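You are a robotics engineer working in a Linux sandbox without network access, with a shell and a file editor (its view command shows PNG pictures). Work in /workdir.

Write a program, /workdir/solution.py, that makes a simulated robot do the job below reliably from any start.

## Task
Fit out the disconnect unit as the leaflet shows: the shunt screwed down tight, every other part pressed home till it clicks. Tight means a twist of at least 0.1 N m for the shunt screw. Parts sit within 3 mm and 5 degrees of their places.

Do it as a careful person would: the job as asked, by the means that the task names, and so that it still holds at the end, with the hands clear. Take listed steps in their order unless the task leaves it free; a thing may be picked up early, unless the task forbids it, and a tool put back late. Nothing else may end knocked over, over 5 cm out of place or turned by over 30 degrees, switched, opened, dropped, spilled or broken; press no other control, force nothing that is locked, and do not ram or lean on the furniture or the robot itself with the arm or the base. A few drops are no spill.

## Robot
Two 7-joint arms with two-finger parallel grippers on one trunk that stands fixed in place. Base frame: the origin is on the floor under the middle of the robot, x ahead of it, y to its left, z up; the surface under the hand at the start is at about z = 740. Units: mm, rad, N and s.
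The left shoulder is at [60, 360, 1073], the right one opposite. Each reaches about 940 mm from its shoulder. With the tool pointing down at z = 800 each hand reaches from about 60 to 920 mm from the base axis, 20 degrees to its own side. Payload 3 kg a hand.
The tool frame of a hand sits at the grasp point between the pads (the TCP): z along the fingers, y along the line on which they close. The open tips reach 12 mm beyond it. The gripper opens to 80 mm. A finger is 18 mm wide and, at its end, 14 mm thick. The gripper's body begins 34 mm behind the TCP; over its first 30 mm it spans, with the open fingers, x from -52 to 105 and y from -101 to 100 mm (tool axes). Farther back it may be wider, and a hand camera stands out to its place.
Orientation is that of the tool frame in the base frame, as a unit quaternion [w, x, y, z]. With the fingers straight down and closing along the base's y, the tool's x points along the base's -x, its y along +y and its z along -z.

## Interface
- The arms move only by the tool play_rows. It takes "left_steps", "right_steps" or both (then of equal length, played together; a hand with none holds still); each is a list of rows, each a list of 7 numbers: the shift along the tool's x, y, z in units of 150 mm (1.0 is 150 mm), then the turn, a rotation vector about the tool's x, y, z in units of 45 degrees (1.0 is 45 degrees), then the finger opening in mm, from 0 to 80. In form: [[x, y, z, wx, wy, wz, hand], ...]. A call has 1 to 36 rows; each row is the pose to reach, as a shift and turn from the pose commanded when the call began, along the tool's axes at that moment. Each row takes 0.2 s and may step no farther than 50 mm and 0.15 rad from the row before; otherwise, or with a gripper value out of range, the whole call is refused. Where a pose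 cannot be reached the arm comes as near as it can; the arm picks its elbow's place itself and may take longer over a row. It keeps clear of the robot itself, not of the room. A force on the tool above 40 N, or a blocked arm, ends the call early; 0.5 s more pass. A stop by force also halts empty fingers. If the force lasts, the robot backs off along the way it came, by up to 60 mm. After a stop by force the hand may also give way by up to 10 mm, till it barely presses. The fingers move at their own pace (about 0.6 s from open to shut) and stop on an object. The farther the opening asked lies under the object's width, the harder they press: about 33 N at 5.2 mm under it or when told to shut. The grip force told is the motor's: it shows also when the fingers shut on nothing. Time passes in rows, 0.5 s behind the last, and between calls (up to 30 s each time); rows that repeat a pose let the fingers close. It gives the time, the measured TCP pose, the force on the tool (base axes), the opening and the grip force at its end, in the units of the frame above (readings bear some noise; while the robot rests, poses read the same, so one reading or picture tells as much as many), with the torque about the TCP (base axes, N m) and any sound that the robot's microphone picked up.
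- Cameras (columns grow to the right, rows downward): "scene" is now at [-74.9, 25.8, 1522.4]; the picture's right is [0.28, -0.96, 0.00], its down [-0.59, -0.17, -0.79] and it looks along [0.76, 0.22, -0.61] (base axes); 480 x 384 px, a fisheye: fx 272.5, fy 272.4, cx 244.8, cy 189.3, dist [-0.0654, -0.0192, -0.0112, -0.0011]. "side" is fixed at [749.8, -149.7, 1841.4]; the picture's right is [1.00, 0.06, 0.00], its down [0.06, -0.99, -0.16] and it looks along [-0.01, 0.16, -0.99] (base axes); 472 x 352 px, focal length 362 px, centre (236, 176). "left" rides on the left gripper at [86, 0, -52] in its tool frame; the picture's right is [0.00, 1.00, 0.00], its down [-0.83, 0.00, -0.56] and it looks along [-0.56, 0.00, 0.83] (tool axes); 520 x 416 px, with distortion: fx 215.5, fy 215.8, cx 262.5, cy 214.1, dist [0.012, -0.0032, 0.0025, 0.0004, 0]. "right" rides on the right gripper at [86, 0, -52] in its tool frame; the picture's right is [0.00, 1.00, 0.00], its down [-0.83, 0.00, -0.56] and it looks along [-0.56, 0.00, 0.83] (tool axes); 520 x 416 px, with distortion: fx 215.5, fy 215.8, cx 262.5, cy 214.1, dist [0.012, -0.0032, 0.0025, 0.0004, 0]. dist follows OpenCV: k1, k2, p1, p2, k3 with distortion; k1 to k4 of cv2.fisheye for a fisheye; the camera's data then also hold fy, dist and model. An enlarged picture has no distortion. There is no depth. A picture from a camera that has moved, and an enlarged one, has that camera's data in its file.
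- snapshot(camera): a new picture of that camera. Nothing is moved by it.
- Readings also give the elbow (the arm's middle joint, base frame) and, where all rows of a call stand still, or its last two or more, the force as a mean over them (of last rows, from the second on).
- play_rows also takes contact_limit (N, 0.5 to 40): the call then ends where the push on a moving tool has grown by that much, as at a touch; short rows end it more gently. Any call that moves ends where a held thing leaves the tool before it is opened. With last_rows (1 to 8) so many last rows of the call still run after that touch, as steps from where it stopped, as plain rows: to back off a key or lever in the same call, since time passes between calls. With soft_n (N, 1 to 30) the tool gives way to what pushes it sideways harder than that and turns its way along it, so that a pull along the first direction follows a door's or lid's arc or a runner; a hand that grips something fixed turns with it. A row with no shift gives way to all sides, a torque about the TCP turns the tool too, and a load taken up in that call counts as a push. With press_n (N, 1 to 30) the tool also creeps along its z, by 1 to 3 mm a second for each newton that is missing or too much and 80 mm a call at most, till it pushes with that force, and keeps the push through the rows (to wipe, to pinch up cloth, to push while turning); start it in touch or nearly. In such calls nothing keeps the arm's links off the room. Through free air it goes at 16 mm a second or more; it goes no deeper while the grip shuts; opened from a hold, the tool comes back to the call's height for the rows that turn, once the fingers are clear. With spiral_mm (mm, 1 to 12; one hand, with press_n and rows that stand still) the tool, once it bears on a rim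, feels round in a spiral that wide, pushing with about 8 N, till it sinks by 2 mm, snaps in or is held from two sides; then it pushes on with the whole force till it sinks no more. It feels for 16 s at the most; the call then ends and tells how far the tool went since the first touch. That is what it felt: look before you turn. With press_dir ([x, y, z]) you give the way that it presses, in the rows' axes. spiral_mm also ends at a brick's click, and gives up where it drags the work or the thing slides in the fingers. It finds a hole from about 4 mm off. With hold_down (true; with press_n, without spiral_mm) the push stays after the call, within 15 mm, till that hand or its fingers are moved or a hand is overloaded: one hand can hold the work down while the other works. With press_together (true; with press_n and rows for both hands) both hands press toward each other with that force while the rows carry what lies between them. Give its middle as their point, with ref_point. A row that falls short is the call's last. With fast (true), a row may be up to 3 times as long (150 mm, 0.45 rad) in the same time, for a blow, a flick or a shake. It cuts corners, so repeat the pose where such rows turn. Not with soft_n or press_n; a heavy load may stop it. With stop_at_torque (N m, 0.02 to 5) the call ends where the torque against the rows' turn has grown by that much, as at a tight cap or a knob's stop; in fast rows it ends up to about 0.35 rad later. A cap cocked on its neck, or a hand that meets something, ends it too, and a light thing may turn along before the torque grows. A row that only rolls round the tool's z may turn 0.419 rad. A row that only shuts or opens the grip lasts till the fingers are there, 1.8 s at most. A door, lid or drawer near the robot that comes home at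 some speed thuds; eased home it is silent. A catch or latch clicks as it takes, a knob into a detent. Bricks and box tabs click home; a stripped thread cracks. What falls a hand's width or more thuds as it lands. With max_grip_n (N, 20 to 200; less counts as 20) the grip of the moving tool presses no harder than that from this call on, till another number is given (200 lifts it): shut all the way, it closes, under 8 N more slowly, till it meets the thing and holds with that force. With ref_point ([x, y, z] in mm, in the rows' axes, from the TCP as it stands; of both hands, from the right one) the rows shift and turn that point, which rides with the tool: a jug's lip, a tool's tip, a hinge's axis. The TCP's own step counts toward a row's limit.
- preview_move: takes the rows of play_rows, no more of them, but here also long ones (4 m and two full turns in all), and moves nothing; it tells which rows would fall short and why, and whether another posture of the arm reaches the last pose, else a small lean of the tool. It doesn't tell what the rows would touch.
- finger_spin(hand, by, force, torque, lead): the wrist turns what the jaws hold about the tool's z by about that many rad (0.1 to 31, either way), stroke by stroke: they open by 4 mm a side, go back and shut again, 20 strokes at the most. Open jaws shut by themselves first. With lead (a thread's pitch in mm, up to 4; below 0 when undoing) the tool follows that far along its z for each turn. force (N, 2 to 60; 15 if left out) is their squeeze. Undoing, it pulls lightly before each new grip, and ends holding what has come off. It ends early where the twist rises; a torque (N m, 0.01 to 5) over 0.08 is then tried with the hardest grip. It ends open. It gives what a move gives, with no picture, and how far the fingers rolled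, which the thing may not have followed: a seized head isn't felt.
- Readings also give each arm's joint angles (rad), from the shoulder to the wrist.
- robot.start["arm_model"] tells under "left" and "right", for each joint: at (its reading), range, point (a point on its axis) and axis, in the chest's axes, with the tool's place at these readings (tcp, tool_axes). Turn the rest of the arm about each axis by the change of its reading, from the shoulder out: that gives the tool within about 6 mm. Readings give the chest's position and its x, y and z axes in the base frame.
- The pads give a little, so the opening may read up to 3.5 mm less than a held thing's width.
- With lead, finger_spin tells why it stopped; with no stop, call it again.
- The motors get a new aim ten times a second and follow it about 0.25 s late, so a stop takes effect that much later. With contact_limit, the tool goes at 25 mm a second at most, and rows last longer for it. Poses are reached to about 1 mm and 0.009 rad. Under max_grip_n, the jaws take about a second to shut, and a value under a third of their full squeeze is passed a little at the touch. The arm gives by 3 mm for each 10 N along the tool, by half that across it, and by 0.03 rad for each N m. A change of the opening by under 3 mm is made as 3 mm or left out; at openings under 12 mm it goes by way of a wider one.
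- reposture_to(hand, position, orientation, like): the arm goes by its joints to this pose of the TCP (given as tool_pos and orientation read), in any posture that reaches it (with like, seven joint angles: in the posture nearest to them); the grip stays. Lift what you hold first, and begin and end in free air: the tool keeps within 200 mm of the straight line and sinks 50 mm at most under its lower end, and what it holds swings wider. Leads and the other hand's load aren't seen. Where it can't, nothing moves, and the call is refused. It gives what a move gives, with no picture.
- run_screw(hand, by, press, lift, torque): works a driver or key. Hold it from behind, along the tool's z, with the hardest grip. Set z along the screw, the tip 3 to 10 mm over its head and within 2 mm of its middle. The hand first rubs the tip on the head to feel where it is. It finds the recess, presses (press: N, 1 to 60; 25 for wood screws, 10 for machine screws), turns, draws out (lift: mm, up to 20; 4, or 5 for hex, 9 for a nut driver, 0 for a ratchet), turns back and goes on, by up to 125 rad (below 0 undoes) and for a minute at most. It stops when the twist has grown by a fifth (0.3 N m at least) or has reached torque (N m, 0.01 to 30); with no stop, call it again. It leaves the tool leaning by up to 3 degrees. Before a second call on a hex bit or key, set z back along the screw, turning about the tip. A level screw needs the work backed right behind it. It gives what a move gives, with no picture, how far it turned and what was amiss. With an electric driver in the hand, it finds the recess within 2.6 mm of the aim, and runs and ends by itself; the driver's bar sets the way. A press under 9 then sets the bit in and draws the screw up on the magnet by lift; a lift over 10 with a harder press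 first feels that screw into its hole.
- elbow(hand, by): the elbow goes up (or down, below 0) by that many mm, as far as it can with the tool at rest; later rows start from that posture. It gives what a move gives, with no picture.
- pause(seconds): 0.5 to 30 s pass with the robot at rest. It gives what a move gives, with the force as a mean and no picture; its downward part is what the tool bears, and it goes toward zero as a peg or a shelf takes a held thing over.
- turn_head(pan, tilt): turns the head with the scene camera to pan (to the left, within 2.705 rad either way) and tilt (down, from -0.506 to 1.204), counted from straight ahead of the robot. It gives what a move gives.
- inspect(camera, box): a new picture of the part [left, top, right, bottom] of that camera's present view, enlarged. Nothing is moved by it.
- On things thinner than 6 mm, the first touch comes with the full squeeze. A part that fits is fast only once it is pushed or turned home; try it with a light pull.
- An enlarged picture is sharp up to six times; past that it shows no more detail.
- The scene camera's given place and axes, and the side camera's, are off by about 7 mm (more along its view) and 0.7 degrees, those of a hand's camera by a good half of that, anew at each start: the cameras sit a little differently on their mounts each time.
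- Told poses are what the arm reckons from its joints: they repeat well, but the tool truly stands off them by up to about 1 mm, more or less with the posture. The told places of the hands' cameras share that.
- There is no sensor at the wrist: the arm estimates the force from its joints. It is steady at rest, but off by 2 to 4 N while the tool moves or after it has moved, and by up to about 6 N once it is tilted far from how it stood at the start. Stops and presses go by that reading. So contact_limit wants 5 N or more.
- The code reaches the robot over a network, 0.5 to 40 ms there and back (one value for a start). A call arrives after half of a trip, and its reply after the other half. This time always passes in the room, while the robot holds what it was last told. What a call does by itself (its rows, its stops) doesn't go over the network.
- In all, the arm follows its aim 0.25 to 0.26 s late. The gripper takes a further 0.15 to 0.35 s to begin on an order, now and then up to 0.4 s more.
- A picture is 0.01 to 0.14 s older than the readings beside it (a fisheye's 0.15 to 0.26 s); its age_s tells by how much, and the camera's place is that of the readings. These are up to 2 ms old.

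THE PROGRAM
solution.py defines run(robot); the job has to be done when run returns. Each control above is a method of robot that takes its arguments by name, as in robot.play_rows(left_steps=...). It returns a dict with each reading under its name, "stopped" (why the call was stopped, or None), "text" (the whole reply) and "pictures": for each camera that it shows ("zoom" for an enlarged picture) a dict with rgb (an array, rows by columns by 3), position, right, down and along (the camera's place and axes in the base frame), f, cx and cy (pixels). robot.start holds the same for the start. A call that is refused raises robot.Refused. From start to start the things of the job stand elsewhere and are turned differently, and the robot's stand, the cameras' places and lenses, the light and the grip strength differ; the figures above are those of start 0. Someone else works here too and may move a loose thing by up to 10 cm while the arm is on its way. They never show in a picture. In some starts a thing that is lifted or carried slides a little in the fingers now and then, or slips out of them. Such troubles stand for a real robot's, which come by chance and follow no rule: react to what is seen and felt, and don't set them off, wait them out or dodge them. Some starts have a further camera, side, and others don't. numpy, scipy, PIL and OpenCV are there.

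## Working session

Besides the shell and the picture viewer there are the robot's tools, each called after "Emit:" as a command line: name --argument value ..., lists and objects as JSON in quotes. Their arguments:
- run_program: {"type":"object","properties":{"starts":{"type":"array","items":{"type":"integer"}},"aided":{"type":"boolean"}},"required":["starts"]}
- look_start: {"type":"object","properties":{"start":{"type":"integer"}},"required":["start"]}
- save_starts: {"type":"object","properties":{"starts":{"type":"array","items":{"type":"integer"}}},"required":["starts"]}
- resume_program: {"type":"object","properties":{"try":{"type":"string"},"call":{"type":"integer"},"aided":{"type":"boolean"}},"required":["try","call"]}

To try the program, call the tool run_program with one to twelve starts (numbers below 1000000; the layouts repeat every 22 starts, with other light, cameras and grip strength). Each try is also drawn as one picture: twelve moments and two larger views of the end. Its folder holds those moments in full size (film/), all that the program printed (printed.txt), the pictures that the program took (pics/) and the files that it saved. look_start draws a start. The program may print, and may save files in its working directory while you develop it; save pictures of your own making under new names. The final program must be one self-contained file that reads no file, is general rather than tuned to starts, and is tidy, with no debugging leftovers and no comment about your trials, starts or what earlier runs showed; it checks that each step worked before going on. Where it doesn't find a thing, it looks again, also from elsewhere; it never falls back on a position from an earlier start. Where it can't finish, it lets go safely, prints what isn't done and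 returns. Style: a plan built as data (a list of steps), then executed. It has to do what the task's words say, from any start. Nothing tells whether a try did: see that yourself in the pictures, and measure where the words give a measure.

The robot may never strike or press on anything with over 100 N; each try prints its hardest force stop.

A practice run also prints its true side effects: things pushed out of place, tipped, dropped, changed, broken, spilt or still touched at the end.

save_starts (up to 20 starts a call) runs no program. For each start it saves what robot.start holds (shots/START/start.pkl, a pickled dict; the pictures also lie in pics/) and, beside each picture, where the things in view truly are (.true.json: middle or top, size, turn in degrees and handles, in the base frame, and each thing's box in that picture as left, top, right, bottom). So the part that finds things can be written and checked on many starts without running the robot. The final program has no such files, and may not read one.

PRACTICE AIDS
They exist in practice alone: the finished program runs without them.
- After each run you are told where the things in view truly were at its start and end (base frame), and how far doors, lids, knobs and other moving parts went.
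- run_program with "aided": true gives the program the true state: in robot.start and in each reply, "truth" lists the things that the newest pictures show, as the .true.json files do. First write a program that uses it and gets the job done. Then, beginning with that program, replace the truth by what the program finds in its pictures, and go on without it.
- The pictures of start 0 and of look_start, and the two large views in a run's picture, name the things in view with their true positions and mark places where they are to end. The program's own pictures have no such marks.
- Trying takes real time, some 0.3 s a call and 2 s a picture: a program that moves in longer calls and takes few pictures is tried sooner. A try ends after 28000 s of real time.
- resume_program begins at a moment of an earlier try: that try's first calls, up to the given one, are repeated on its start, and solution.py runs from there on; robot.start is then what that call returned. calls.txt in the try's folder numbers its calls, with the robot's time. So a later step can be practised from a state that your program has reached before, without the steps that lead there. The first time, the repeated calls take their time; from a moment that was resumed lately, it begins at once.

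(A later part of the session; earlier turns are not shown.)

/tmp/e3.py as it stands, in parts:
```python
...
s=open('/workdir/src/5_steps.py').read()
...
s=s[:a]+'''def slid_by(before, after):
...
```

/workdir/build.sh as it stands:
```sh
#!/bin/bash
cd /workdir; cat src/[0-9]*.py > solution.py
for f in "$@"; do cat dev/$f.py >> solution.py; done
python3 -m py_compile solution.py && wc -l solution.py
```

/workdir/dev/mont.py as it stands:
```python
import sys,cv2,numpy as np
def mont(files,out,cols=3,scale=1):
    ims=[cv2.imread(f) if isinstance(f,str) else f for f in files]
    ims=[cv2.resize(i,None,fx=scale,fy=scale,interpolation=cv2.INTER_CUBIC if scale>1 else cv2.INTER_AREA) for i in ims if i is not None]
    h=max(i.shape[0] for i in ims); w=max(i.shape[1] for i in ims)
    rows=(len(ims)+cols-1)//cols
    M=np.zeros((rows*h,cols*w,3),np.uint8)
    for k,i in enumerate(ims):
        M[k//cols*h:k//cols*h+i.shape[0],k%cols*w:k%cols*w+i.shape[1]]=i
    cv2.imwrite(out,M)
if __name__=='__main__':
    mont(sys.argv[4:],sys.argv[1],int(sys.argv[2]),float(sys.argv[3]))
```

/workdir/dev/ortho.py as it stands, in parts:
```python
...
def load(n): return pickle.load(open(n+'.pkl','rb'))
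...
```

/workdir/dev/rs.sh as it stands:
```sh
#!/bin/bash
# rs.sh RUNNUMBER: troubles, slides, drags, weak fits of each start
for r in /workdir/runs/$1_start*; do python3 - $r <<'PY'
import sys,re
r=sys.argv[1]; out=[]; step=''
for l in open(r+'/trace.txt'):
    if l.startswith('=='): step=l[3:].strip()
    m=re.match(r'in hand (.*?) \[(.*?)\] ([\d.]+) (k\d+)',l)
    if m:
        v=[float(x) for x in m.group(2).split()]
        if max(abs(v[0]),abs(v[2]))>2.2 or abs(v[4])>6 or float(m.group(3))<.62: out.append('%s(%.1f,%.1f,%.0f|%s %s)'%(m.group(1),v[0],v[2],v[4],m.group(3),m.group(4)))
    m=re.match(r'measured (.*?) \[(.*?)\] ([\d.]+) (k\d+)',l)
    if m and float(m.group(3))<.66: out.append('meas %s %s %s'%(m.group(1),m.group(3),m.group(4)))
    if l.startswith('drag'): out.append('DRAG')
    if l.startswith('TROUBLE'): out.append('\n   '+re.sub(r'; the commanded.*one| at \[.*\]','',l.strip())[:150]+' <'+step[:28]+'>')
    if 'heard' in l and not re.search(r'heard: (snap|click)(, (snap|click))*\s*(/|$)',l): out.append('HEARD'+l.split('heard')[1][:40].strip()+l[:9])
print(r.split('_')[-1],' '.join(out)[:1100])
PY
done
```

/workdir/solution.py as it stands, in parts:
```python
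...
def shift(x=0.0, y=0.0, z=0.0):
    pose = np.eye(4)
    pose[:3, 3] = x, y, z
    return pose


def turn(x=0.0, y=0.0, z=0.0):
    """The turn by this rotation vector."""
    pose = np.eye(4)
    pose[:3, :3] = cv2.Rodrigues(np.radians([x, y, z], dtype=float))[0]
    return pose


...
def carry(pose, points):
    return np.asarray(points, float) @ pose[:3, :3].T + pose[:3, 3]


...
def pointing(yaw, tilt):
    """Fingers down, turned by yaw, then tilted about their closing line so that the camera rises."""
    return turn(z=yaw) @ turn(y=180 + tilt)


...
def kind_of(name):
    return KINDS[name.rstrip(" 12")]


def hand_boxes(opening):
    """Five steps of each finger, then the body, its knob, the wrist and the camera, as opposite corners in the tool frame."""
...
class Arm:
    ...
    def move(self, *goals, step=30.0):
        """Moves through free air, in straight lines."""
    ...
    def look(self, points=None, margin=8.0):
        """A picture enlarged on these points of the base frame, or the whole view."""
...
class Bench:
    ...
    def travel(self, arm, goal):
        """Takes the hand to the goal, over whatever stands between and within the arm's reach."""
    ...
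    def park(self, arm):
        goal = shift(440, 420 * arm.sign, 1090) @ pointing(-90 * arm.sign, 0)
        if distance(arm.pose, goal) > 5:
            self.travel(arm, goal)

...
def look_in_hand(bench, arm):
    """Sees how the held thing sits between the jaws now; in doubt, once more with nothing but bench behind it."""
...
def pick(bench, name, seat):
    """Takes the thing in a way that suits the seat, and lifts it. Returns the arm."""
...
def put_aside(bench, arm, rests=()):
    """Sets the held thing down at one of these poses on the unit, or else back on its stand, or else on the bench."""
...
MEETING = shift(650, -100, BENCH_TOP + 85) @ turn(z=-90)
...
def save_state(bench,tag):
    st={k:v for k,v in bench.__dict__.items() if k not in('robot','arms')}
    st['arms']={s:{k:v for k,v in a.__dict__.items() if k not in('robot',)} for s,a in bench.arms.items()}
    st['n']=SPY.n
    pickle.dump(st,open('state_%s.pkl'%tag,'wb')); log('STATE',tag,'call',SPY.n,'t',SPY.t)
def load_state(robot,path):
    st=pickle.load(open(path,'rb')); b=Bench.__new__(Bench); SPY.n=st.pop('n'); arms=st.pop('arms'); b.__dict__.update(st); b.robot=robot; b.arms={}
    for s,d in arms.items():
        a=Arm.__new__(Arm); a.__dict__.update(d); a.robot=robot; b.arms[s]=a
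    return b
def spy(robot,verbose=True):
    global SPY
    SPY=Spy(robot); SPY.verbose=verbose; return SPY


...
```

Emit:
run_program --starts '[200,201,202,203,204,205,206,207,208,209,210,212]'

```text
start 200: the program ran to its end; ended at 640 s after 404 calls; force stops 0; side effects: none; picture: runs/031_start200/film.png
truly, at the start (base frame, mm): copper shunt middle [886.0, -203.0, 750.0], turned -103.0 degrees; shunt screw middle [643.0, -297.0, 762.0], turned -74.0 degrees; shunt screw middle [651.0, -326.0, 762.0], turned -74.0 degrees; cartridge fuse middle [626.0, -237.0, 771.0], turned -74.0 degrees; precharge resistor middle [700.0, 171.0, 761.0], turned -74.0 degrees; precharge relay middle [650.0, 350.0, 765.0], turned -74.0 degrees; heater relay middle [663.0, 302.0, 765.0], turned -74.0 degrees; large blade fuse middle [676.0, 256.0, 763.0], turned -74.0 degrees; large blade fuse middle [685.0, 223.0, 763.0], turned -74.0 degrees; clear cover middle [832.0, 271.0, 776.0], turned -91.0 degrees; service plug middle [664.0, -370.0, 771.0], turned -74.0 degrees; electric cross screwdriver middle [851.0, -425.0, 899.0], turned -84.0 degrees; fuse holder middle [643.0, -297.0, 755.0], turned -74.0 degrees; way bar (green end pushed in: it drives in; red: o middle [847.0, -426.0, 848.0], slid to 5.0 (shut -5.0, open 5.0); relay holder middle [676.0, 256.0, 749.0], turned -74.0 degrees; electric cross screwdriver shaft middle [852.0, -425.0, 795.0], turned to -0.0 degrees (shut 0.0, open 360.0)
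truly, at the end (base frame, mm): copper shunt middle [733.0, -55.0, 797.0], turned -90.0 degrees; shunt screw middle [733.0, -81.0, 791.0], turned 156.0 degrees; shunt screw middle [733.0, -29.0, 791.0], turned -164.0 degrees; cartridge fuse middle [770.0, -60.0, 793.0], turned -90.0 degrees; precharge resistor middle [807.0, -75.0, 790.0], turned -90.0 degrees; precharge relay middle [800.0, 38.0, 796.0], turned -90.0 degrees; heater relay middle [799.0, -8.0, 797.0], turned -90.0 degrees; large blade fuse middle [742.0, 42.0, 793.0], turned -90.0 degrees; large blade fuse middle [742.0, 12.0, 793.0], turned -90.0 degrees; clear cover middle [770.0, -50.0, 806.0], turned -90.0 degrees; service plug middle [769.0, -134.0, 826.0], turned -90.0 degrees; fuse holder middle [643.0, -296.0, 755.0], turned -74.0 degrees; electric cross screwdriver middle [850.0, -425.0, 899.0], turned -84.0 degrees; relay holder middle [677.0, 256.0, 749.0], turned -74.0 degrees
truly, parts that move: way bar (green end pushed in: it drives in; red: o slides from -5 (shut) to 5 (open) mm: 5 at the start, 5 to 5 on the way, 5 at the end; electric cross screwdriver shaft turns from 0 (shut) to 360 (open) degrees: -0 at the start, -3861.1 to -0 on the way, -3861.1 at the end
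The unit is fitted out.

start 201: the program ran to its end; ended at 737 s after 461 calls; force stops 1, the hardest at 40 N; side effects: none; picture: runs/031_start201/film.png
truly, at the start (base frame, mm): copper shunt middle [902.0, -275.0, 750.0], turned -111.0 degrees; shunt screw middle [748.0, -362.0, 762.0], turned -92.0 degrees; shunt screw middle [747.0, -392.0, 762.0], turned -92.0 degrees; cartridge fuse middle [751.0, -300.0, 771.0], turned -92.0 degrees; precharge resistor middle [693.0, 200.0, 761.0], turned -65.0 degrees; precharge relay middle [616.0, 369.0, 765.0], turned -65.0 degrees; heater relay middle [637.0, 324.0, 765.0], turned -65.0 degrees; large blade fuse middle [657.0, 280.0, 763.0], turned -65.0 degrees; large blade fuse middle [671.0, 249.0, 763.0], turned -65.0 degrees; clear cover middle [888.0, 248.0, 776.0], turned -88.0 degrees; service plug middle [745.0, -438.0, 771.0], turned -92.0 degrees; electric cross screwdriver middle [859.0, -423.0, 899.0], turned -54.0 degrees; relay holder middle [657.0, 280.0, 749.0], turned -65.0 degrees; fuse holder middle [748.0, -362.0, 755.0], turned -92.0 degrees; way bar (green end pushed in: it drives in; red: o middle [855.0, -425.0, 848.0], slid to 5.0 (shut -5.0, open 5.0); electric cross screwdriver shaft middle [860.0, -422.0, 795.0], turned to -0.0 degrees (shut 0.0, open 360.0)
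truly, at the end (base frame, mm): copper shunt middle [733.0, -55.0, 797.0], turned -90.0 degrees; shunt screw middle [733.0, -81.0, 791.0], turned -42.0 degrees; shunt screw middle [733.0, -29.0, 791.0], turned -26.0 degrees; cartridge fuse middle [770.0, -60.0, 793.0], turned -90.0 degrees; precharge resistor middle [807.0, -76.0, 790.0], turned -90.0 degrees; precharge relay middle [800.0, 38.0, 796.0], turned -90.0 degrees; heater relay middle [800.0, -8.0, 796.0], turned -89.0 degrees; large blade fuse middle [742.0, 42.0, 793.0], turned -90.0 degrees; large blade fuse middle [742.0, 12.0, 793.0], turned -90.0 degrees; clear cover middle [770.0, -50.0, 806.0], turned -90.0 degrees; service plug middle [770.0, -135.0, 826.0], turned -90.0 degrees; relay holder middle [656.0, 280.0, 749.0], turned -65.0 degrees
truly, parts that move: way bar (green end pushed in: it drives in; red: o slides from -5 (shut) to 5 (open) mm: 5 at the start, 5 to 5 on the way, 5 at the end; electric cross screwdriver shaft turns from 0 (shut) to 360 (open) degrees: -0 at the start, -3813.2 to -0 on the way, -3813.2 at the end
The unit is fitted out.

start 202: the program ran to its end; ended at 626 s after 401 calls; force stops 0; side effects: none; picture: runs/031_start202/film.png
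truly, at the start (base frame, mm): copper shunt middle [887.0, -227.0, 750.0], turned -101.0 degrees; shunt screw middle [767.0, -332.0, 762.0], turned -86.0 degrees; shunt screw middle [769.0, -362.0, 762.0], turned -86.0 degrees; cartridge fuse middle [763.0, -270.0, 771.0], turned -86.0 degrees; precharge resistor middle [688.0, 152.0, 761.0], turned -94.0 degrees; precharge relay middle [701.0, 337.0, 765.0], turned -94.0 degrees; heater relay middle [698.0, 287.0, 765.0], turned -94.0 degrees; large blade fuse middle [694.0, 240.0, 763.0], turned -94.0 degrees; large blade fuse middle [692.0, 206.0, 763.0], turned -94.0 degrees; clear cover middle [851.0, 300.0, 776.0], turned -88.0 degrees; service plug middle [772.0, -408.0, 771.0], turned -86.0 degrees; relay holder middle [694.0, 240.0, 749.0], turned -94.0 degrees
truly, at the end (base frame, mm): copper shunt middle [733.0, -55.0, 797.0], turned -90.0 degrees; shunt screw middle [733.0, -81.0, 791.0], turned 157.0 degrees; shunt screw middle [733.0, -29.0, 791.0], turned 156.0 degrees; cartridge fuse middle [770.0, -60.0, 793.0], turned -90.0 degrees; precharge resistor middle [807.0, -75.0, 790.0], turned -90.0 degrees; precharge relay middle [800.0, 38.0, 796.0], turned -90.0 degrees; heater relay middle [800.0, -8.0, 796.0], turned -90.0 degrees; large blade fuse middle [742.0, 42.0, 793.0], turned -90.0 degrees; large blade fuse middle [742.0, 12.0, 793.0], turned -90.0 degrees; clear cover middle [770.0, -50.0, 806.0], turned -90.0 degrees; service plug middle [769.0, -134.0, 826.0], turned -90.0 degrees
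truly, parts that move: way bar (green end pushed in: it drives in; red: o slides from -5 (shut) to 5 (open) mm: 5 at the start, 5 to 5 on the way, 5 at the end; electric cross screwdriver shaft turns from 0 (shut) to 360 (open) degrees: -0 at the start, -3829.6 to -0 on the way, -3829.6 at the end
The unit is fitted out.

start 203: the program ran to its end; ended at 627 s after 410 calls; force stops 0; side effects: none; picture: runs/031_start203/film.png
truly, at the start (base frame, mm): copper shunt middle [808.0, -282.0, 750.0], turned -95.0 degrees; shunt screw middle [676.0, -356.0, 762.0], turned -99.0 degrees; shunt screw middle [671.0, -385.0, 762.0], turned -99.0 degrees; cartridge fuse middle [686.0, -294.0, 771.0], turned -99.0 degrees; precharge resistor middle [637.0, 184.0, 761.0], turned -93.0 degrees; precharge relay middle [646.0, 369.0, 765.0], turned -93.0 degrees; heater relay middle [644.0, 319.0, 765.0], turned -93.0 degrees; large blade fuse middle [641.0, 271.0, 763.0], turned -93.0 degrees; large blade fuse middle [640.0, 238.0, 763.0], turned -93.0 degrees; clear cover middle [795.0, 301.0, 776.0], turned -77.0 degrees; service plug middle [663.0, -431.0, 771.0], turned -99.0 degrees; relay holder middle [641.0, 271.0, 749.0], turned -93.0 degrees; fuse holder middle [676.0, -356.0, 755.0], turned -99.0 degrees; electric cross screwdriver middle [957.0, -360.0, 899.0], turned -91.0 degrees; way bar (green end pushed in: it drives in; red: o middle [952.0, -360.0, 848.0], slid to 5.0 (shut -5.0, open 5.0)
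truly, at the end (base frame, mm): copper shunt middle [733.0, -55.0, 797.0], turned 90.0 degrees; shunt screw middle [733.0, -81.0, 791.0], turned -156.0 degrees; cartridge fuse middle [770.0, -60.0, 793.0], turned -90.0 degrees; precharge resistor middle [807.0, -75.0, 790.0], turned -90.0 degrees; precharge relay middle [800.0, 38.0, 796.0], turned -90.0 degrees; heater relay middle [800.0, -8.0, 796.0], turned -90.0 degrees; large blade fuse middle [742.0, 42.0, 793.0], turned -90.0 degrees; large blade fuse middle [742.0, 12.0, 793.0], turned -90.0 degrees; clear cover middle [770.0, -50.0, 806.0], turned -90.0 degrees; service plug middle [769.0, -134.0, 826.0], turned -90.0 degrees; fuse holder middle [676.0, -355.0, 755.0], turned -99.0 degrees; relay holder middle [641.0, 271.0, 749.0], turned -93.0 degrees
truly, parts that move: way bar (green end pushed in: it drives in; red: o slides from -5 (shut) to 5 (open) mm: 5 at the start, 5 to 5 on the way, 5 at the end; electric cross screwdriver shaft turns from 0 (shut) to 360 (open) degrees: -0 at the start, -3809 to -0 on the way, -3809 at the end
The unit is fitted out.

start 204: the program ran to its end; ended at 637 s after 396 calls; force stops 0; side effects: none; picture: runs/031_start204/film.png
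truly, at the start (base frame, mm): copper shunt middle [850.0, -256.0, 750.0], turned -92.0 degrees; shunt screw middle [682.0, -349.0, 762.0], turned -95.0 degrees; shunt screw middle [680.0, -379.0, 762.0], turned -95.0 degrees; cartridge fuse middle [688.0, -288.0, 771.0], turned -95.0 degrees; precharge resistor middle [607.0, 78.0, 761.0], turned -122.0 degrees; precharge relay middle [706.0, 235.0, 765.0], turned -122.0 degrees; heater relay middle [680.0, 193.0, 765.0], turned -122.0 degrees; large blade fuse middle [654.0, 152.0, 763.0], turned -122.0 degrees; large blade fuse middle [636.0, 123.0, 763.0], turned -122.0 degrees; clear cover middle [849.0, 289.0, 776.0], turned -81.0 degrees; service plug middle [676.0, -425.0, 771.0], turned -95.0 degrees; relay holder middle [654.0, 152.0, 749.0], turned -122.0 degrees; fuse holder middle [682.0, -349.0, 755.0], turned -95.0 degrees; electric cross screwdriver middle [935.0, -354.0, 899.0], turned -94.0 degrees; way bar (green end pushed in: it drives in; red: o middle [930.0, -354.0, 848.0], slid to 5.0 (shut -5.0, open 5.0); electric cross screwdriver shaft middle [935.0, -354.0, 795.0], turned to -0.0 degrees (shut 0.0, open 360.0)
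truly, at the end (base frame, mm): copper shunt middle [733.0, -55.0, 797.0], turned -90.0 degrees; shunt screw middle [733.0, -81.0, 791.0], turned -137.0 degrees; cartridge fuse middle [770.0, -60.0, 793.0], turned -90.0 degrees; precharge resistor middle [807.0, -76.0, 790.0], turned 90.0 degrees; precharge relay middle [800.0, 38.0, 796.0], turned -90.0 degrees; heater relay middle [800.0, -8.0, 796.0], turned -90.0 degrees; large blade fuse middle [742.0, 42.0, 793.0], turned 90.0 degrees; large blade fuse middle [742.0, 12.0, 793.0], turned -90.0 degrees; clear cover middle [770.0, -50.0, 806.0], turned -90.0 degrees; service plug middle [769.0, -134.0, 826.0], turned -90.0 degrees; fuse holder middle [682.0, -351.0, 755.0], turned -95.0 degrees
truly, parts that move: way bar (green end pushed in: it drives in; red: o slides from -5 (shut) to 5 (open) mm: 5 at the start, 5 to 5 on the way, 5 at the end; electric cross screwdriver shaft turns from 0 (shut) to 360 (open) degrees: -0 at the start, -3864.7 to -0 on the way, -3864.7 at the end
The unit is fitted out.

start 205: the program ran to its end; ended at 641 s after 397 calls; force stops 0; side effects: none; picture: runs/031_start205/film.png
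truly, at the start (base frame, mm): copper shunt middle [899.0, -178.0, 750.0], turned -75.0 degrees; shunt screw middle [658.0, -235.0, 762.0], turned -64.0 degrees; shunt screw middle [671.0, -262.0, 762.0], turned -64.0 degrees; cartridge fuse middle [631.0, -179.0, 771.0], turned -64.0 degrees; precharge resistor middle [716.0, 184.0, 761.0], turned -86.0 degrees; precharge relay middle [702.0, 370.0, 765.0], turned -86.0 degrees; heater relay middle [706.0, 320.0, 765.0], turned -86.0 degrees; large blade fuse middle [710.0, 272.0, 763.0], turned -86.0 degrees; large blade fuse middle [712.0, 238.0, 763.0], turned -86.0 degrees; clear cover middle [843.0, 243.0, 776.0], turned -80.0 degrees; service plug middle [691.0, -303.0, 771.0], turned -64.0 degrees; fuse holder middle [658.0, -235.0, 755.0], turned -64.0 degrees; electric cross screwdriver middle [873.0, -377.0, 899.0], turned -97.0 degrees; relay holder middle [710.0, 272.0, 749.0], turned -86.0 degrees; way bar (green end pushed in: it drives in; red: o middle [868.0, -377.0, 848.0], slid to 5.0 (shut -5.0, open 5.0)
truly, at the end (base frame, mm): copper shunt middle [733.0, -55.0, 797.0], turned -90.0 degrees; shunt screw middle [733.0, -81.0, 791.0], turned -121.0 degrees; shunt screw middle [733.0, -29.0, 791.0], turned -167.0 degrees; cartridge fuse middle [770.0, -60.0, 793.0], turned -90.0 degrees; precharge resistor middle [807.0, -75.0, 790.0], turned -90.0 degrees; precharge relay middle [800.0, 38.0, 796.0], turned -90.0 degrees; heater relay middle [800.0, -8.0, 796.0], turned -90.0 degrees; large blade fuse middle [742.0, 42.0, 793.0], turned -90.0 degrees; large blade fuse middle [742.0, 12.0, 793.0], turned -90.0 degrees; clear cover middle [770.0, -50.0, 806.0], turned -90.0 degrees; service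 plug middle [769.0, -134.0, 826.0], turned 90.0 degrees; fuse holder middle [659.0, -234.0, 755.0], turned -64.0 degrees
truly, parts that move: way bar (green end pushed in: it drives in; red: o slides from -5 (shut) to 5 (open) mm: 5 at the start, 5 to 5 on the way, 5 at the end; electric cross screwdriver shaft turns from 0 (shut) to 360 (open) degrees: -0 at the start, -3885.6 to -0 on the way, -3885.6 at the end
The unit is fitted out.

start 206: the program ran to its end; ended at 622 s after 302 calls; force stops 0; side effects: none; picture: runs/031_start206/film.png
truly, at the start (base frame, mm): copper shunt middle [869.0, -255.0, 750.0], turned -60.0 degrees; shunt screw middle [634.0, -314.0, 762.0], turned -112.0 degrees; shunt screw middle [623.0, -342.0, 762.0], turned -112.0 degrees; cartridge fuse middle [658.0, -257.0, 771.0], turned -112.0 degrees; precharge resistor middle [708.0, 174.0, 761.0], turned -89.0 degrees; precharge relay middle [706.0, 360.0, 765.0], turned -89.0 degrees; heater relay middle [706.0, 310.0, 765.0], turned -89.0 degrees; large blade fuse middle [707.0, 262.0, 763.0], turned -89.0 degrees; large blade fuse middle [708.0, 228.0, 763.0], turned -89.0 degrees; clear cover middle [850.0, 296.0, 776.0], turned -97.0 degrees; service plug middle [606.0, -385.0, 771.0], turned -112.0 degrees; fuse holder middle [634.0, -314.0, 755.0], turned -112.0 degrees; electric cross screwdriver middle [847.0, -372.0, 899.0], turned -106.0 degrees; way bar (green end pushed in: it drives in; red: o middle [842.0, -370.0, 848.0], slid to 5.0 (shut -5.0, open 5.0); relay holder middle [707.0, 262.0, 749.0], turned -89.0 degrees; electric cross screwdriver shaft middle [847.0, -372.0, 795.0], turned to -0.0 degrees (shut 0.0, open 360.0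)
truly, at the end (base frame, mm): copper shunt middle [733.0, -55.0, 797.0], turned -90.0 degrees; shunt screw middle [733.0, -81.0, 791.0], turned 157.0 degrees; shunt screw middle [733.0, -29.0, 791.0], turned 176.0 degrees; cartridge fuse middle [658.0, -257.0, 771.0], turned -112.0 degrees; precharge resistor middle [744.0, -279.0, 747.0], turned 91.0 degrees; precharge relay middle [706.0, 360.0, 765.0], turned -89.0 degrees; heater relay middle [706.0, 310.0, 765.0], turned -89.0 degrees; large blade fuse middle [707.0, 262.0, 763.0], turned -89.0 degrees; large blade fuse middle [708.0, 228.0, 763.0], turned -89.0 degrees; clear cover middle [850.0, 296.0, 776.0], turned -97.0 degrees; service plug middle [606.0, -385.0, 771.0], turned -112.0 degrees; fuse holder middle [634.0, -314.0, 755.0], turned -112.0 degrees; electric cross screwdriver middle [847.0, -371.0, 899.0], turned 74.0 degrees
truly, parts that move: way bar (green end pushed in: it drives in; red: o slides from -5 (shut) to 5 (open) mm: 5 at the start, 5 to 5 on the way, 5 at the end; electric cross screwdriver shaft turns from 0 (shut) to 360 (open) degrees: -0 at the start, -3790.3 to -0 on the way, -3790.3 at the end
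press the resistor home: the left arm was stopped: stopped in row 2 (left hand): the held thing left the tool; the commanded pose is now the measured one
press the resistor home: no hand can get at the resistor
press the resistor home: no hand can get at the resistor
press the resistor home: the resistor has not clicked home
press the resistor home: the resistor has not clicked home
press the resistor home: the resistor has not clicked home
Not done: press the resistor home; press the cartridge fuse home; press the white relay home; press the orange relay home; press the blue fuse home; press the red fuse home; press the cover home; press the service plug home

start 207: the program ran to its end; ended at 1082 s after 484 calls; force stops 0; side effects: none; picture: runs/031_start207/film.png
truly, at the start (base frame, mm): copper shunt middle [886.0, -268.0, 750.0], turned -90.0 degrees; shunt screw middle [647.0, -282.0, 762.0], turned -53.0 degrees; shunt screw middle [665.0, -306.0, 762.0], turned -53.0 degrees; cartridge fuse middle [610.0, -232.0, 771.0], turned -53.0 degrees; precharge resistor middle [663.0, 150.0, 761.0], turned -107.0 degrees; precharge relay middle [716.0, 328.0, 765.0], turned -107.0 degrees; heater relay middle [702.0, 280.0, 765.0], turned -107.0 degrees; large blade fuse middle [688.0, 234.0, 763.0], turned -107.0 degrees; large blade fuse middle [678.0, 202.0, 763.0], turned -107.0 degrees; clear cover middle [888.0, 263.0, 776.0], turned -94.0 degrees; service plug middle [692.0, -343.0, 771.0], turned -53.0 degrees; fuse holder middle [647.0, -282.0, 755.0], turned -53.0 degrees; electric cross screwdriver middle [851.0, -399.0, 899.0], turned -111.0 degrees; way bar (green end pushed in: it drives in; red: o middle [847.0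, -397.0, 848.0], slid to 5.0 (shut -5.0, open 5.0); relay holder middle [688.0, 234.0, 749.0], turned -107.0 degrees; electric cross screwdriver shaft middle [852.0, -399.0, 795.0], turned to -0.0 degrees (shut 0.0, open 360.0)
truly, at the end (base frame, mm): copper shunt middle [733.0, -55.0, 797.0], turned -90.0 degrees; shunt screw middle [733.0, -29.0, 791.0], turned -144.0 degrees; shunt screw middle [733.0, -81.0, 791.0], turned -156.0 degrees; cartridge fuse middle [611.0, -232.0, 771.0], turned -53.0 degrees; precharge resistor middle [642.0, 29.0, 747.0], turned 42.0 degrees; precharge relay middle [716.0, 328.0, 765.0], turned -107.0 degrees; heater relay middle [702.0, 280.0, 765.0], turned -107.0 degrees; large blade fuse middle [688.0, 234.0, 763.0], turned -107.0 degrees; large blade fuse middle [678.0, 202.0, 763.0], turned -107.0 degrees; clear cover middle [888.0, 263.0, 776.0], turned -94.0 degrees; service plug middle [693.0, -343.0, 771.0], turned -53.0 degrees; fuse holder middle [648.0, -282.0, 755.0], turned -53.0 degrees; electric cross screwdriver middle [849.0, -399.0, 899.0], turned -111.0 degrees
truly, parts that move: way bar (green end pushed in: it drives in; red: o slides from -5 (shut) to 5 (open) mm: 5 at the start, 5 to 5 on the way, 5 at the end; electric cross screwdriver shaft turns from 0 (shut) to 360 (open) degrees: -0 at the start, -3841.1 to -0 on the way, -3841.1 at the end
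press the resistor home: the right arm was stopped: stopped in row 4 (right hand): the held thing left the tool; the commanded pose is now the measured one
press the resistor home: the resistor could not be picked up
press the resistor home: the resistor could not be picked up
press the resistor home: the resistor could not be picked up
press the resistor home: the resistor could not be picked up
press the resistor home: the resistor could not be picked up
Not done: press the resistor home; press the cartridge fuse home; press the white relay home; press the orange relay home; press the blue fuse home; press the red fuse home; press the cover home; press the service plug home

start 208: the program ran to its end; ended at 631 s after 382 calls; force stops 0; side effects: none; picture: runs/031_start208/film.png
truly, at the start (base frame, mm): copper shunt middle [795.0, -303.0, 750.0], turned -111.0 degrees; shunt screw middle [631.0, -255.0, 762.0], turned -58.0 degrees; shunt screw middle [647.0, -280.0, 762.0], turned -58.0 degrees; cartridge fuse middle [599.0, -202.0, 771.0], turned -58.0 degrees; precharge resistor middle [636.0, 60.0, 761.0], turned -97.0 degrees; precharge relay middle [659.0, 244.0, 765.0], turned -97.0 degrees; heater relay middle [652.0, 195.0, 765.0], turned -97.0 degrees; large blade fuse middle [647.0, 147.0, 763.0], turned -97.0 degrees; large blade fuse middle [642.0, 113.0, 763.0], turned -97.0 degrees; clear cover middle [787.0, 316.0, 776.0], turned -83.0 degrees; service plug middle [672.0, -319.0, 771.0], turned -58.0 degrees; fuse holder middle [631.0, -255.0, 755.0], turned -58.0 degrees; relay holder middle [647.0, 147.0, 749.0], turned -97.0 degrees; electric cross screwdriver middle [944.0, -364.0, 899.0], turned -121.0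 degrees; way bar (green end pushed in: it drives in; red: o middle [940.0, -362.0, 848.0], slid to 5.0 (shut -5.0, open 5.0)
truly, at the end (base frame, mm): copper shunt middle [733.0, -56.0, 797.0], turned -90.0 degrees; shunt screw middle [733.0, -81.0, 791.0], turned 153.0 degrees; cartridge fuse middle [770.0, -60.0, 793.0], turned -90.0 degrees; precharge resistor middle [807.0, -76.0, 790.0], turned 90.0 degrees; precharge relay middle [800.0, 38.0, 796.0], turned -90.0 degrees; heater relay middle [800.0, -8.0, 796.0], turned -90.0 degrees; large blade fuse middle [742.0, 42.0, 793.0], turned -90.0 degrees; large blade fuse middle [742.0, 12.0, 793.0], turned -90.0 degrees; clear cover middle [770.0, -50.0, 806.0], turned -90.0 degrees; service plug middle [769.0, -134.0, 826.0], turned 90.0 degrees; fuse holder middle [632.0, -254.0, 755.0], turned -59.0 degrees
truly, parts that move: way bar (green end pushed in: it drives in; red: o slides from -5 (shut) to 5 (open) mm: 5 at the start, 5 to 5 on the way, 5 at the end; electric cross screwdriver shaft turns from 0 (shut) to 360 (open) degrees: -0 at the start, -3874.9 to -0 on the way, -3874.9 at the end
The unit is fitted out.

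start 209: the program ran to its end; ended at 676 s after 463 calls; force stops 0; side effects: none; picture: runs/031_start209/film.png
truly, at the start (base frame, mm): copper shunt middle [838.0, -255.0, 750.0], turned -93.0 degrees; shunt screw middle [677.0, -348.0, 762.0], turned -101.0 degrees; shunt screw middle [671.0, -377.0, 762.0], turned -101.0 degrees; cartridge fuse middle [690.0, -287.0, 771.0], turned -101.0 degrees; precharge resistor middle [680.0, 151.0, 761.0], turned -77.0 degrees; precharge relay middle [640.0, 333.0, 765.0], turned -77.0 degrees; heater relay middle [651.0, 284.0, 765.0], turned -77.0 degrees; large blade fuse middle [661.0, 237.0, 763.0], turned -77.0 degrees; large blade fuse middle [669.0, 204.0, 763.0], turned -77.0 degrees; clear cover middle [833.0, 232.0, 776.0], turned -91.0 degrees; service plug middle [662.0, -422.0, 771.0], turned -101.0 degrees; fuse holder middle [677.0, -348.0, 755.0], turned -101.0 degrees; relay holder middle [661.0, 237.0, 749.0], turned -77.0 degrees; electric cross screwdriver middle [911.0, -369.0, 899.0], turned -102.0 degrees; way bar (green end pushed in: it drives in; red: o middle [907.0, -368.0, 848.0], slid to 5.0 (shut -5.0, open 5.0); electric cross screwdriver shaft middle [912.0, -369.0, 795.0], turned to -0.0 degrees (shut 0.0, open 360.0)
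truly, at the end (base frame, mm): copper shunt middle [733.0, -55.0, 797.0], turned -90.0 degrees; shunt screw middle [733.0, -29.0, 791.0], turned 157.0 degrees; shunt screw middle [733.0, -81.0, 791.0], turned -155.0 degrees; cartridge fuse middle [770.0, -60.0, 793.0], turned -90.0 degrees; precharge resistor middle [807.0, -75.0, 790.0], turned -90.0 degrees; precharge relay middle [800.0, 38.0, 796.0], turned -89.0 degrees; heater relay middle [800.0, -8.0, 797.0], turned -90.0 degrees; large blade fuse middle [742.0, 42.0, 793.0], turned -90.0 degrees; large blade fuse middle [742.0, 12.0, 793.0], turned -90.0 degrees; clear cover middle [770.0, -50.0, 806.0], turned -90.0 degrees; service plug middle [769.0, -134.0, 826.0], turned -90.0 degrees; fuse holder middle [677.0, -348.0, 755.0], turned -101.0 degrees; relay holder middle [661.0, 238.0, 749.0], turned -77.0 degrees
truly, parts that move: way bar (green end pushed in: it drives in; red: o slides from -5 (shut) to 5 (open) mm: 5 at the start, 5 to 5 on the way, 5 at the end; electric cross screwdriver shaft turns from 0 (shut) to 360 (open) degrees: -0 at the start, -3834.7 to -0 on the way, -3834.7 at the end
press the cover home: the left arm was stopped: stopped in row 6 (left hand): the held thing left the tool; the commanded pose is now the measured one
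The unit is fitted out.

start 210: the program ran to its end; ended at 639 s after 401 calls; force stops 0; side effects: none; picture: runs/031_start210/film.png
truly, at the start (base frame, mm): copper shunt middle [897.0, -273.0, 750.0], turned -70.0 degrees; shunt screw middle [638.0, -287.0, 762.0], turned -77.0 degrees; shunt screw middle [645.0, -316.0, 762.0], turned -77.0 degrees; cartridge fuse middle [625.0, -226.0, 771.0], turned -77.0 degrees; precharge resistor middle [631.0, 78.0, 761.0], turned -101.0 degrees; precharge relay middle [667.0, 260.0, 765.0], turned -101.0 degrees; heater relay middle [657.0, 211.0, 765.0], turned -101.0 degrees; large blade fuse middle [648.0, 164.0, 763.0], turned -101.0 degrees; large blade fuse middle [641.0, 131.0, 763.0], turned -101.0 degrees; clear cover middle [796.0, 235.0, 776.0], turned -79.0 degrees; service plug middle [655.0, -361.0, 771.0], turned -77.0 degrees; relay holder middle [648.0, 164.0, 749.0], turned -101.0 degrees; fuse holder middle [638.0, -287.0, 755.0], turned -77.0 degrees; electric cross screwdriver middle [854.0, -410.0, 899.0], turned -114.0 degrees; way bar (green end pushed in: it drives in; red: o middle [850.0, -408.0, 848.0], slid to 5.0 (shut -5.0, open 5.0)
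truly, at the end (base frame, mm): copper shunt middle [733.0, -55.0, 797.0], turned -90.0 degrees; shunt screw middle [733.0, -81.0, 791.0], turned -120.0 degrees; shunt screw middle [733.0, -29.0, 791.0], turned -166.0 degrees; cartridge fuse middle [770.0, -60.0, 793.0], turned -90.0 degrees; precharge resistor middle [807.0, -76.0, 790.0], turned 90.0 degrees; precharge relay middle [800.0, 38.0, 796.0], turned -90.0 degrees; heater relay middle [800.0, -8.0, 796.0], turned -90.0 degrees; large blade fuse middle [742.0, 42.0, 793.0], turned -90.0 degrees; large blade fuse middle [742.0, 12.0, 793.0], turned -90.0 degrees; clear cover middle [770.0, -50.0, 806.0], turned -90.0 degrees; service plug middle [769.0, -134.0, 827.0], turned -90.0 degrees; fuse holder middle [638.0, -287.0, 755.0], turned -77.0 degrees
truly, parts that move: way bar (green end pushed in: it drives in; red: o slides from -5 (shut) to 5 (open) mm: 5 at the start, 5 to 5 on the way, 5 at the end; electric cross screwdriver shaft turns from 0 (shut) to 360 (open) degrees: -0 at the start, -3883 to -0 on the way, -3883 at the end
The unit is fitted out.

start 212: the program ran to its end; ended at 641 s after 406 calls; force stops 0; side effects: none; picture: runs/031_start212/film.png
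truly, at the start (base frame, mm): copper shunt middle [858.0, -259.0, 750.0], turned -65.0 degrees; shunt screw middle [628.0, -330.0, 762.0], turned -69.0 degrees; shunt screw middle [639.0, -358.0, 762.0], turned -69.0 degrees; cartridge fuse middle [606.0, -273.0, 771.0], turned -69.0 degrees; precharge resistor middle [635.0, 178.0, 761.0], turned -85.0 degrees; precharge relay middle [618.0, 364.0, 765.0], turned -85.0 degrees; heater relay middle [622.0, 314.0, 765.0], turned -85.0 degrees; large blade fuse middle [627.0, 266.0, 763.0], turned -85.0 degrees; large blade fuse middle [630.0, 232.0, 763.0], turned -85.0 degrees; clear cover middle [870.0, 265.0, 776.0], turned -102.0 degrees; service plug middle [656.0, -401.0, 771.0], turned -69.0 degrees; fuse holder middle [628.0, -330.0, 755.0], turned -69.0 degrees; relay holder middle [627.0, 266.0, 749.0], turned -85.0 degrees
truly, at the end (base frame, mm): copper shunt middle [733.0, -55.0, 797.0], turned -90.0 degrees; shunt screw middle [733.0, -81.0, 791.0], turned -147.0 degrees; cartridge fuse middle [770.0, -60.0, 793.0], turned -90.0 degrees; precharge resistor middle [807.0, -76.0, 790.0], turned -90.0 degrees; precharge relay middle [800.0, 38.0, 796.0], turned -90.0 degrees; heater relay middle [800.0, -8.0, 797.0], turned -90.0 degrees; large blade fuse middle [742.0, 42.0, 793.0], turned -90.0 degrees; large blade fuse middle [742.0, 12.0, 793.0], turned -90.0 degrees; clear cover middle [770.0, -50.0, 806.0], turned -90.0 degrees; service plug middle [769.0, -134.0, 826.0], turned 90.0 degrees; fuse holder middle [629.0, -330.0, 755.0], turned -69.0 degrees; relay holder middle [627.0, 266.0, 749.0], turned -85.0 degrees
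truly, parts that move: way bar (green end pushed in: it drives in; red: o slides from -5 (shut) to 5 (open) mm: 5 at the start, 5 to 5 on the way, 5 at the end; electric cross screwdriver shaft turns from 0 (shut) to 360 (open) degrees: -0 at the start, -3897.4 to -0 on the way, -3897.4 at the end
The unit is fitted out.
```

```bash
cd /workdir; dev/rs.sh 031 | cut -c1-420; for s in 206 207 209; do grep -B3 "left the tool;" runs/031_start$s/trace.txt | head -4 | sed 's/  */ /g' | cut -c1-170; done
```

```text
start200 
start201 
start202 
start203 
start204 resistor(0.2,2.6,1|0.97 k038) resistor(-0.3,3.2,-0|1.0 k039)
start205 
start206 
   TROUBLE 1 the left arm was stopped: stopped in row 2 (left hand): the held thing left the tool call 174 <press the resistor home> 
   TROUBLE 2 no hand can get at the resistor call 179 <press the resistor home> 
   TROUBLE 3 no hand can get at the resistor call 184 <press the resistor home> resistor(2.3,-2.6,2|1.0 k037) resistor(2.7,-2.9,2|0.99 k038) 
   TROUBLE 4 the resistor has not clicked home call 238 <press the resistor home> resistor(-2.6,5.5,3|0.96 k042) resistor(-2.6,5.6,3|0.98 k043) 
   TROUBLE 5 the resistor has not clicked home call 273 <press the resistor home> resistor(-0.0,-3.5,2|0.96 k046) resistor(-0.2,-3.4,2|0.96 k047) 
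   TROUBLE 6 the resistor has not clicked home call 290 <press the resistor home>
start207 resistor(1.1,2.8,-0|0.99 k041) HEARD: thud / stopped in row 4 (right hand):  [224] 3 
   TROUBLE 1 the right arm was stopped: stopped in row 4 (right hand): the held thing left the tool call 224 <press the resistor home> meas resistor 0.46 k042 meas resistor 0.46 k043 meas resistor 0.47 k044 meas resistor 0.46 k045 meas resistor 0.47 k046 meas resistor 0.47 k047 
   TROUBLE 2 the resistor could not be picked up call 279 <press the resistor home> meas resistor 0.47 k048 meas resistor 0.47 k049 meas resistor 0.47 k050 meas resistor 0.47 k051 meas resistor 0.47 k052 meas resistor 0.47 k053 
   TROUBLE 3 the resistor could not be picked up call 330 <press the resistor home> meas resistor 0.47 k054 meas resistor 0.46 k055 meas resistor 0.46 k056 meas resistor 0.46 k057 meas resistor 0.47 k058 meas resistor 0.47 k059 
   TROUBLE 4 the resistor could not be picked up call 381 <press the resistor home> meas resistor 0.47 k060 meas resistor 0.47 k061 meas resistor 0.47 k062 meas resistor 0.46 k063 meas resistor 0.47 k064 meas resistor 0.47 k065 
   TROUBLE 5 the resistor could not be picked u
start208 
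start209 orange relay(-0.4,2.3,0|1.0 k048) orange relay(-0.1,2.3,-1|1.0 k049) meas cover 0.01 k061 HEARD: thud / stopped in row 6 (left hand): t  [402] 5 
   TROUBLE 1 the left arm was stopped: stopped in row 6 (left hand): the held thing left the tool call 402 <press the cover home>
start210 meas shunt 0.0 k001
start212 driver(2.3,-3.3,-1|0.86 k014) driver(3.4,0.9,-1|0.83 k017)
 [171] 310.8 play_rows l {'contact_limit': 10} p[708.0, 173.5, 771.5] F[0.2, -1.4, 0.0] o22.6 g0.1 
 [172] 312.2 play_rows l p[708.0, 173.5, 771.5] F[0.1, -1.2, 0.0] o13.4 g28.7 
 [173] 313.3 play_rows l p[707.8, 173.2, 788.5] F[0.1, 1.7, 1.0] o13.4 g29.1 
 [174] 314.4 play_rows l p[707.7, 173.7, 818.7] F[0.9, -1.4, -2.1] o0.0 g22.6 stopped in row 2 (left hand): the held thing left the tool; the commanded pose is now the me
in hand resistor [ 1.19 0. 2.14 -0.01 -3.07 -0.02] 0.96 k040
 [222] 364.4 play_rows r p[648.6, -75.0, 837.2] F[-0.2, -0.9, -0.3] o12.9 g38.3 
in hand resistor [ 1.12 -0.02 2.8 0.02 -0.28 0.02] 0.99 k041
 [224] 366.0 play_rows r p[691.7, -74.8, 880.0] F[-1.8, -0.4, -0.6] o0.0 g29.9 heard: thud / stopped in row 4 (right hand): the held thing left the tool; the commanded po
 [399] 580.6 play_rows l p[918.6, 265.6, 821.2] F[-1.0, -0.2, -2.1] o56.2 g40.2 
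 [400] 581.5 play_rows l p[919.1, 265.2, 850.9] F[-0.1, 0.0, -4.0] o56.2 g40.5 
in hand cover [ 0.35 0.53 1.44 -0.24 -0.52 -0.56] 0.97 k063
 [402] 585.7 play_rows l p[886.8, 199.2, 929.9] F[-1.3, -1.9, 0.2] o0.7 g0.1 heard: thud / stopped in row 6 (left hand): the held thing left the tool; the commanded pose 
```

```bash
cd /workdir && ls runs/031_start206/pics | tail -0; python3 dev/mont.py view/a.png 3 0.6 runs/031_start206/k035.jpg runs/031_start206/k036.jpg runs/031_start206/k037.jpg runs/031_start207/k042.jpg runs/031_start209/k061.jpg runs/031_start209/k064.jpg; python3 - <<'E'
import json
d=json.load(open('/workdir/shots/3/pics/'+sorted(__import__('os').listdir('/workdir/shots/3/pics'))[0].split('.')[0]+'.true.json')) if 0 else None
import glob
f=glob.glob('/workdir/shots/3/**/*scene*.true.json',recursive=True)[0]
d=json.load(open(f))
for t in (d if isinstance(d,list) else d['things']): print(t['name'][:22],t.get('size'))
E
```

```text
copper shunt [72.0, 18.0, 19.0]
shunt screw [11.0, 11.0, 16.0]
shunt screw [11.0, 11.0, 16.0]
cartridge fuse [51.0, 14.0, 14.0]
precharge resistor [50.0, 14.0, 23.0]
precharge relay [28.0, 28.0, 36.0]
heater relay [28.0, 28.0, 36.0]
large blade fuse [9.0, 29.0, 29.0]
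large blade fuse [9.0, 29.0, 29.0]
clear cover [230.0, 120.0, 72.0]
service plug [34.0, 56.0, 54.0]
relay holder [250.0, 56.0, 18.0]
fuse holder [200.0, 56.0, 30.0]
electric cross screwdr [42.0, 42.0, 134.0]
```

View /workdir/view/a.png

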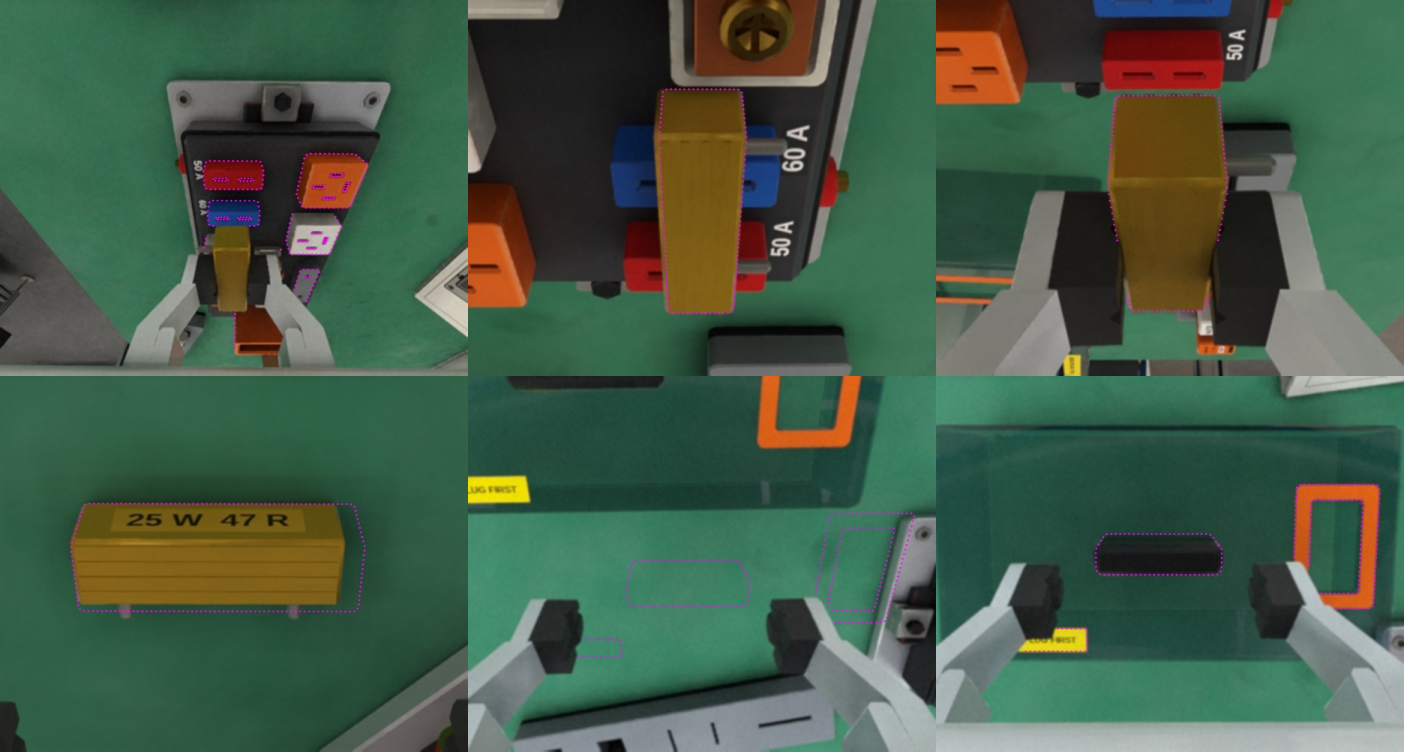

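```bash
cd /workdir && cp solution.py /tmp/sol_031.py; cp -r src /tmp/src_031; grep "STATE 1 " runs/031_start202/trace.txt; cat > dev/t6.py <<'E'
def run(robot):
    robot=spy(robot,False); b=load_state(robot,'/workdir/runs/031_start202/state_1.pkl')
    for name in ['screw 1','service plug','resistor','orange relay','blue fuse','driver']:
        arm=pick(b,name,None); look_in_hand(b,arm)
        other=b.arms['left' if arm.side=='right' else 'right']
        if name=='driver':
            P=MEETING@turn(z=0); b.travel(arm,P@inv(arm.hold)); look_in_hand(b,arm)
            other.jaws=80.; b.travel(other,shift(650,150,900)@pointing(-90,-90)); other.move(shift(650,-10,870)@pointing(-90,-90))
            snap_other(other,arm,'driver_0',[[0,0,0],[0,0,130]])
            other.move(shift(650,30,930)@pointing(-90,-90)); snap_other(other,arm,'driver_1',[[0,0,0],[0,0,220]])
            break
        y0=-20*arm.sign*-1
        other.jaws=80.
        for k,yaw in enumerate((90,180)):
            b.travel(arm,shift(650,y0,1000)@pointing(-yaw*arm.sign,0)); look_in_hand(b,arm) if k==0 and not kind_of(name).shiny else None
            if k==0: b.travel(other,shift(650,y0+200*other.sign,980)@pointing(-90*other.sign,-90))
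            other.move(shift(650,y0+60*other.sign,975)@pointing(-90*other.sign,-90))
            snap_other(other,arm,name.replace(' ','')+'_%d'%k,np.vstack([s.corners for s in kind_of(name).solids]+[[[0,0,-kind_of(name).foot]]]))
            other.move(shift(650,y0+200*other.sign,980)@pointing(-90*other.sign,-90))
        b.park(other); put_aside(b,arm); save_state(b,name[:3])
def snap_other(other,arm,name,pts):
    pose=arm.pose@arm.hold
    p=other.look(carry(pose,pts),6); cv2.imwrite(name+'.png',np.clip(p.image,0,255).astype(np.uint8)[:,:,::-1])
    pickle.dump(dict(image=np.clip(p.image+.5,0,255).astype(np.uint8),focal=p.focal,centre=p.centre,tool=p.tool,opening=p.opening,mount=other.mount,side=other.side,pose=pose,screens=[(arm.pose,hand_boxes(arm.opening))],giver=arm.pose,gopen=arm.opening),open(name+'.pkl','wb'))
E
./build.sh draw h snap t6; cat dev/draw.py dev/mont.py
```

```text
STATE 1 call 54 t 65.1
1557 solution.py

np.set_printoptions(precision=2,suppress=True,linewidth=170)
def drawn(sight,pose,img=None,k=2,view=None):
    p=sight.picture
    if img is None: img=cv2.resize(np.clip(p.image,0,255).astype(np.uint8)[:,:,::-1],None,fx=k,fy=k,interpolation=cv2.INTER_CUBIC)
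    img=np.ascontiguousarray(img)
    line=outline(sight,inv(p.camera)@pose if view is None else view)
    for q in line.pixels: cv2.circle(img,tuple(int(round(v*8)) for v in (q+.5)*k-.5),8,(255,0,255),-1,cv2.LINE_AA,3)
    return img
def six(p): return np.r_[p[:3,3],Rotation.from_matrix((turn(z=-heading(p))@p)[:3,:3]).as_rotvec(degrees=True)[:2],heading(p)]
import sys,cv2,numpy as np
def mont(files,out,cols=3,scale=1):
    ims=[cv2.imread(f) if isinstance(f,str) else f for f in files]
    ims=[cv2.resize(i,None,fx=scale,fy=scale,interpolation=cv2.INTER_CUBIC if scale>1 else cv2.INTER_AREA) for i in ims if i is not None]
    h=max(i.shape[0] for i in ims); w=max(i.shape[1] for i in ims)
    rows=(len(ims)+cols-1)//cols
    M=np.zeros((rows*h,cols*w,3),np.uint8)
    for k,i in enumerate(ims):
        M[k//cols*h:k//cols*h+i.shape[0],k%cols*w:k%cols*w+i.shape[1]]=i
    cv2.imwrite(out,M)
if __name__=='__main__':
    mont(sys.argv[4:],sys.argv[1],int(sys.argv[2]),float(sys.argv[3]))
```

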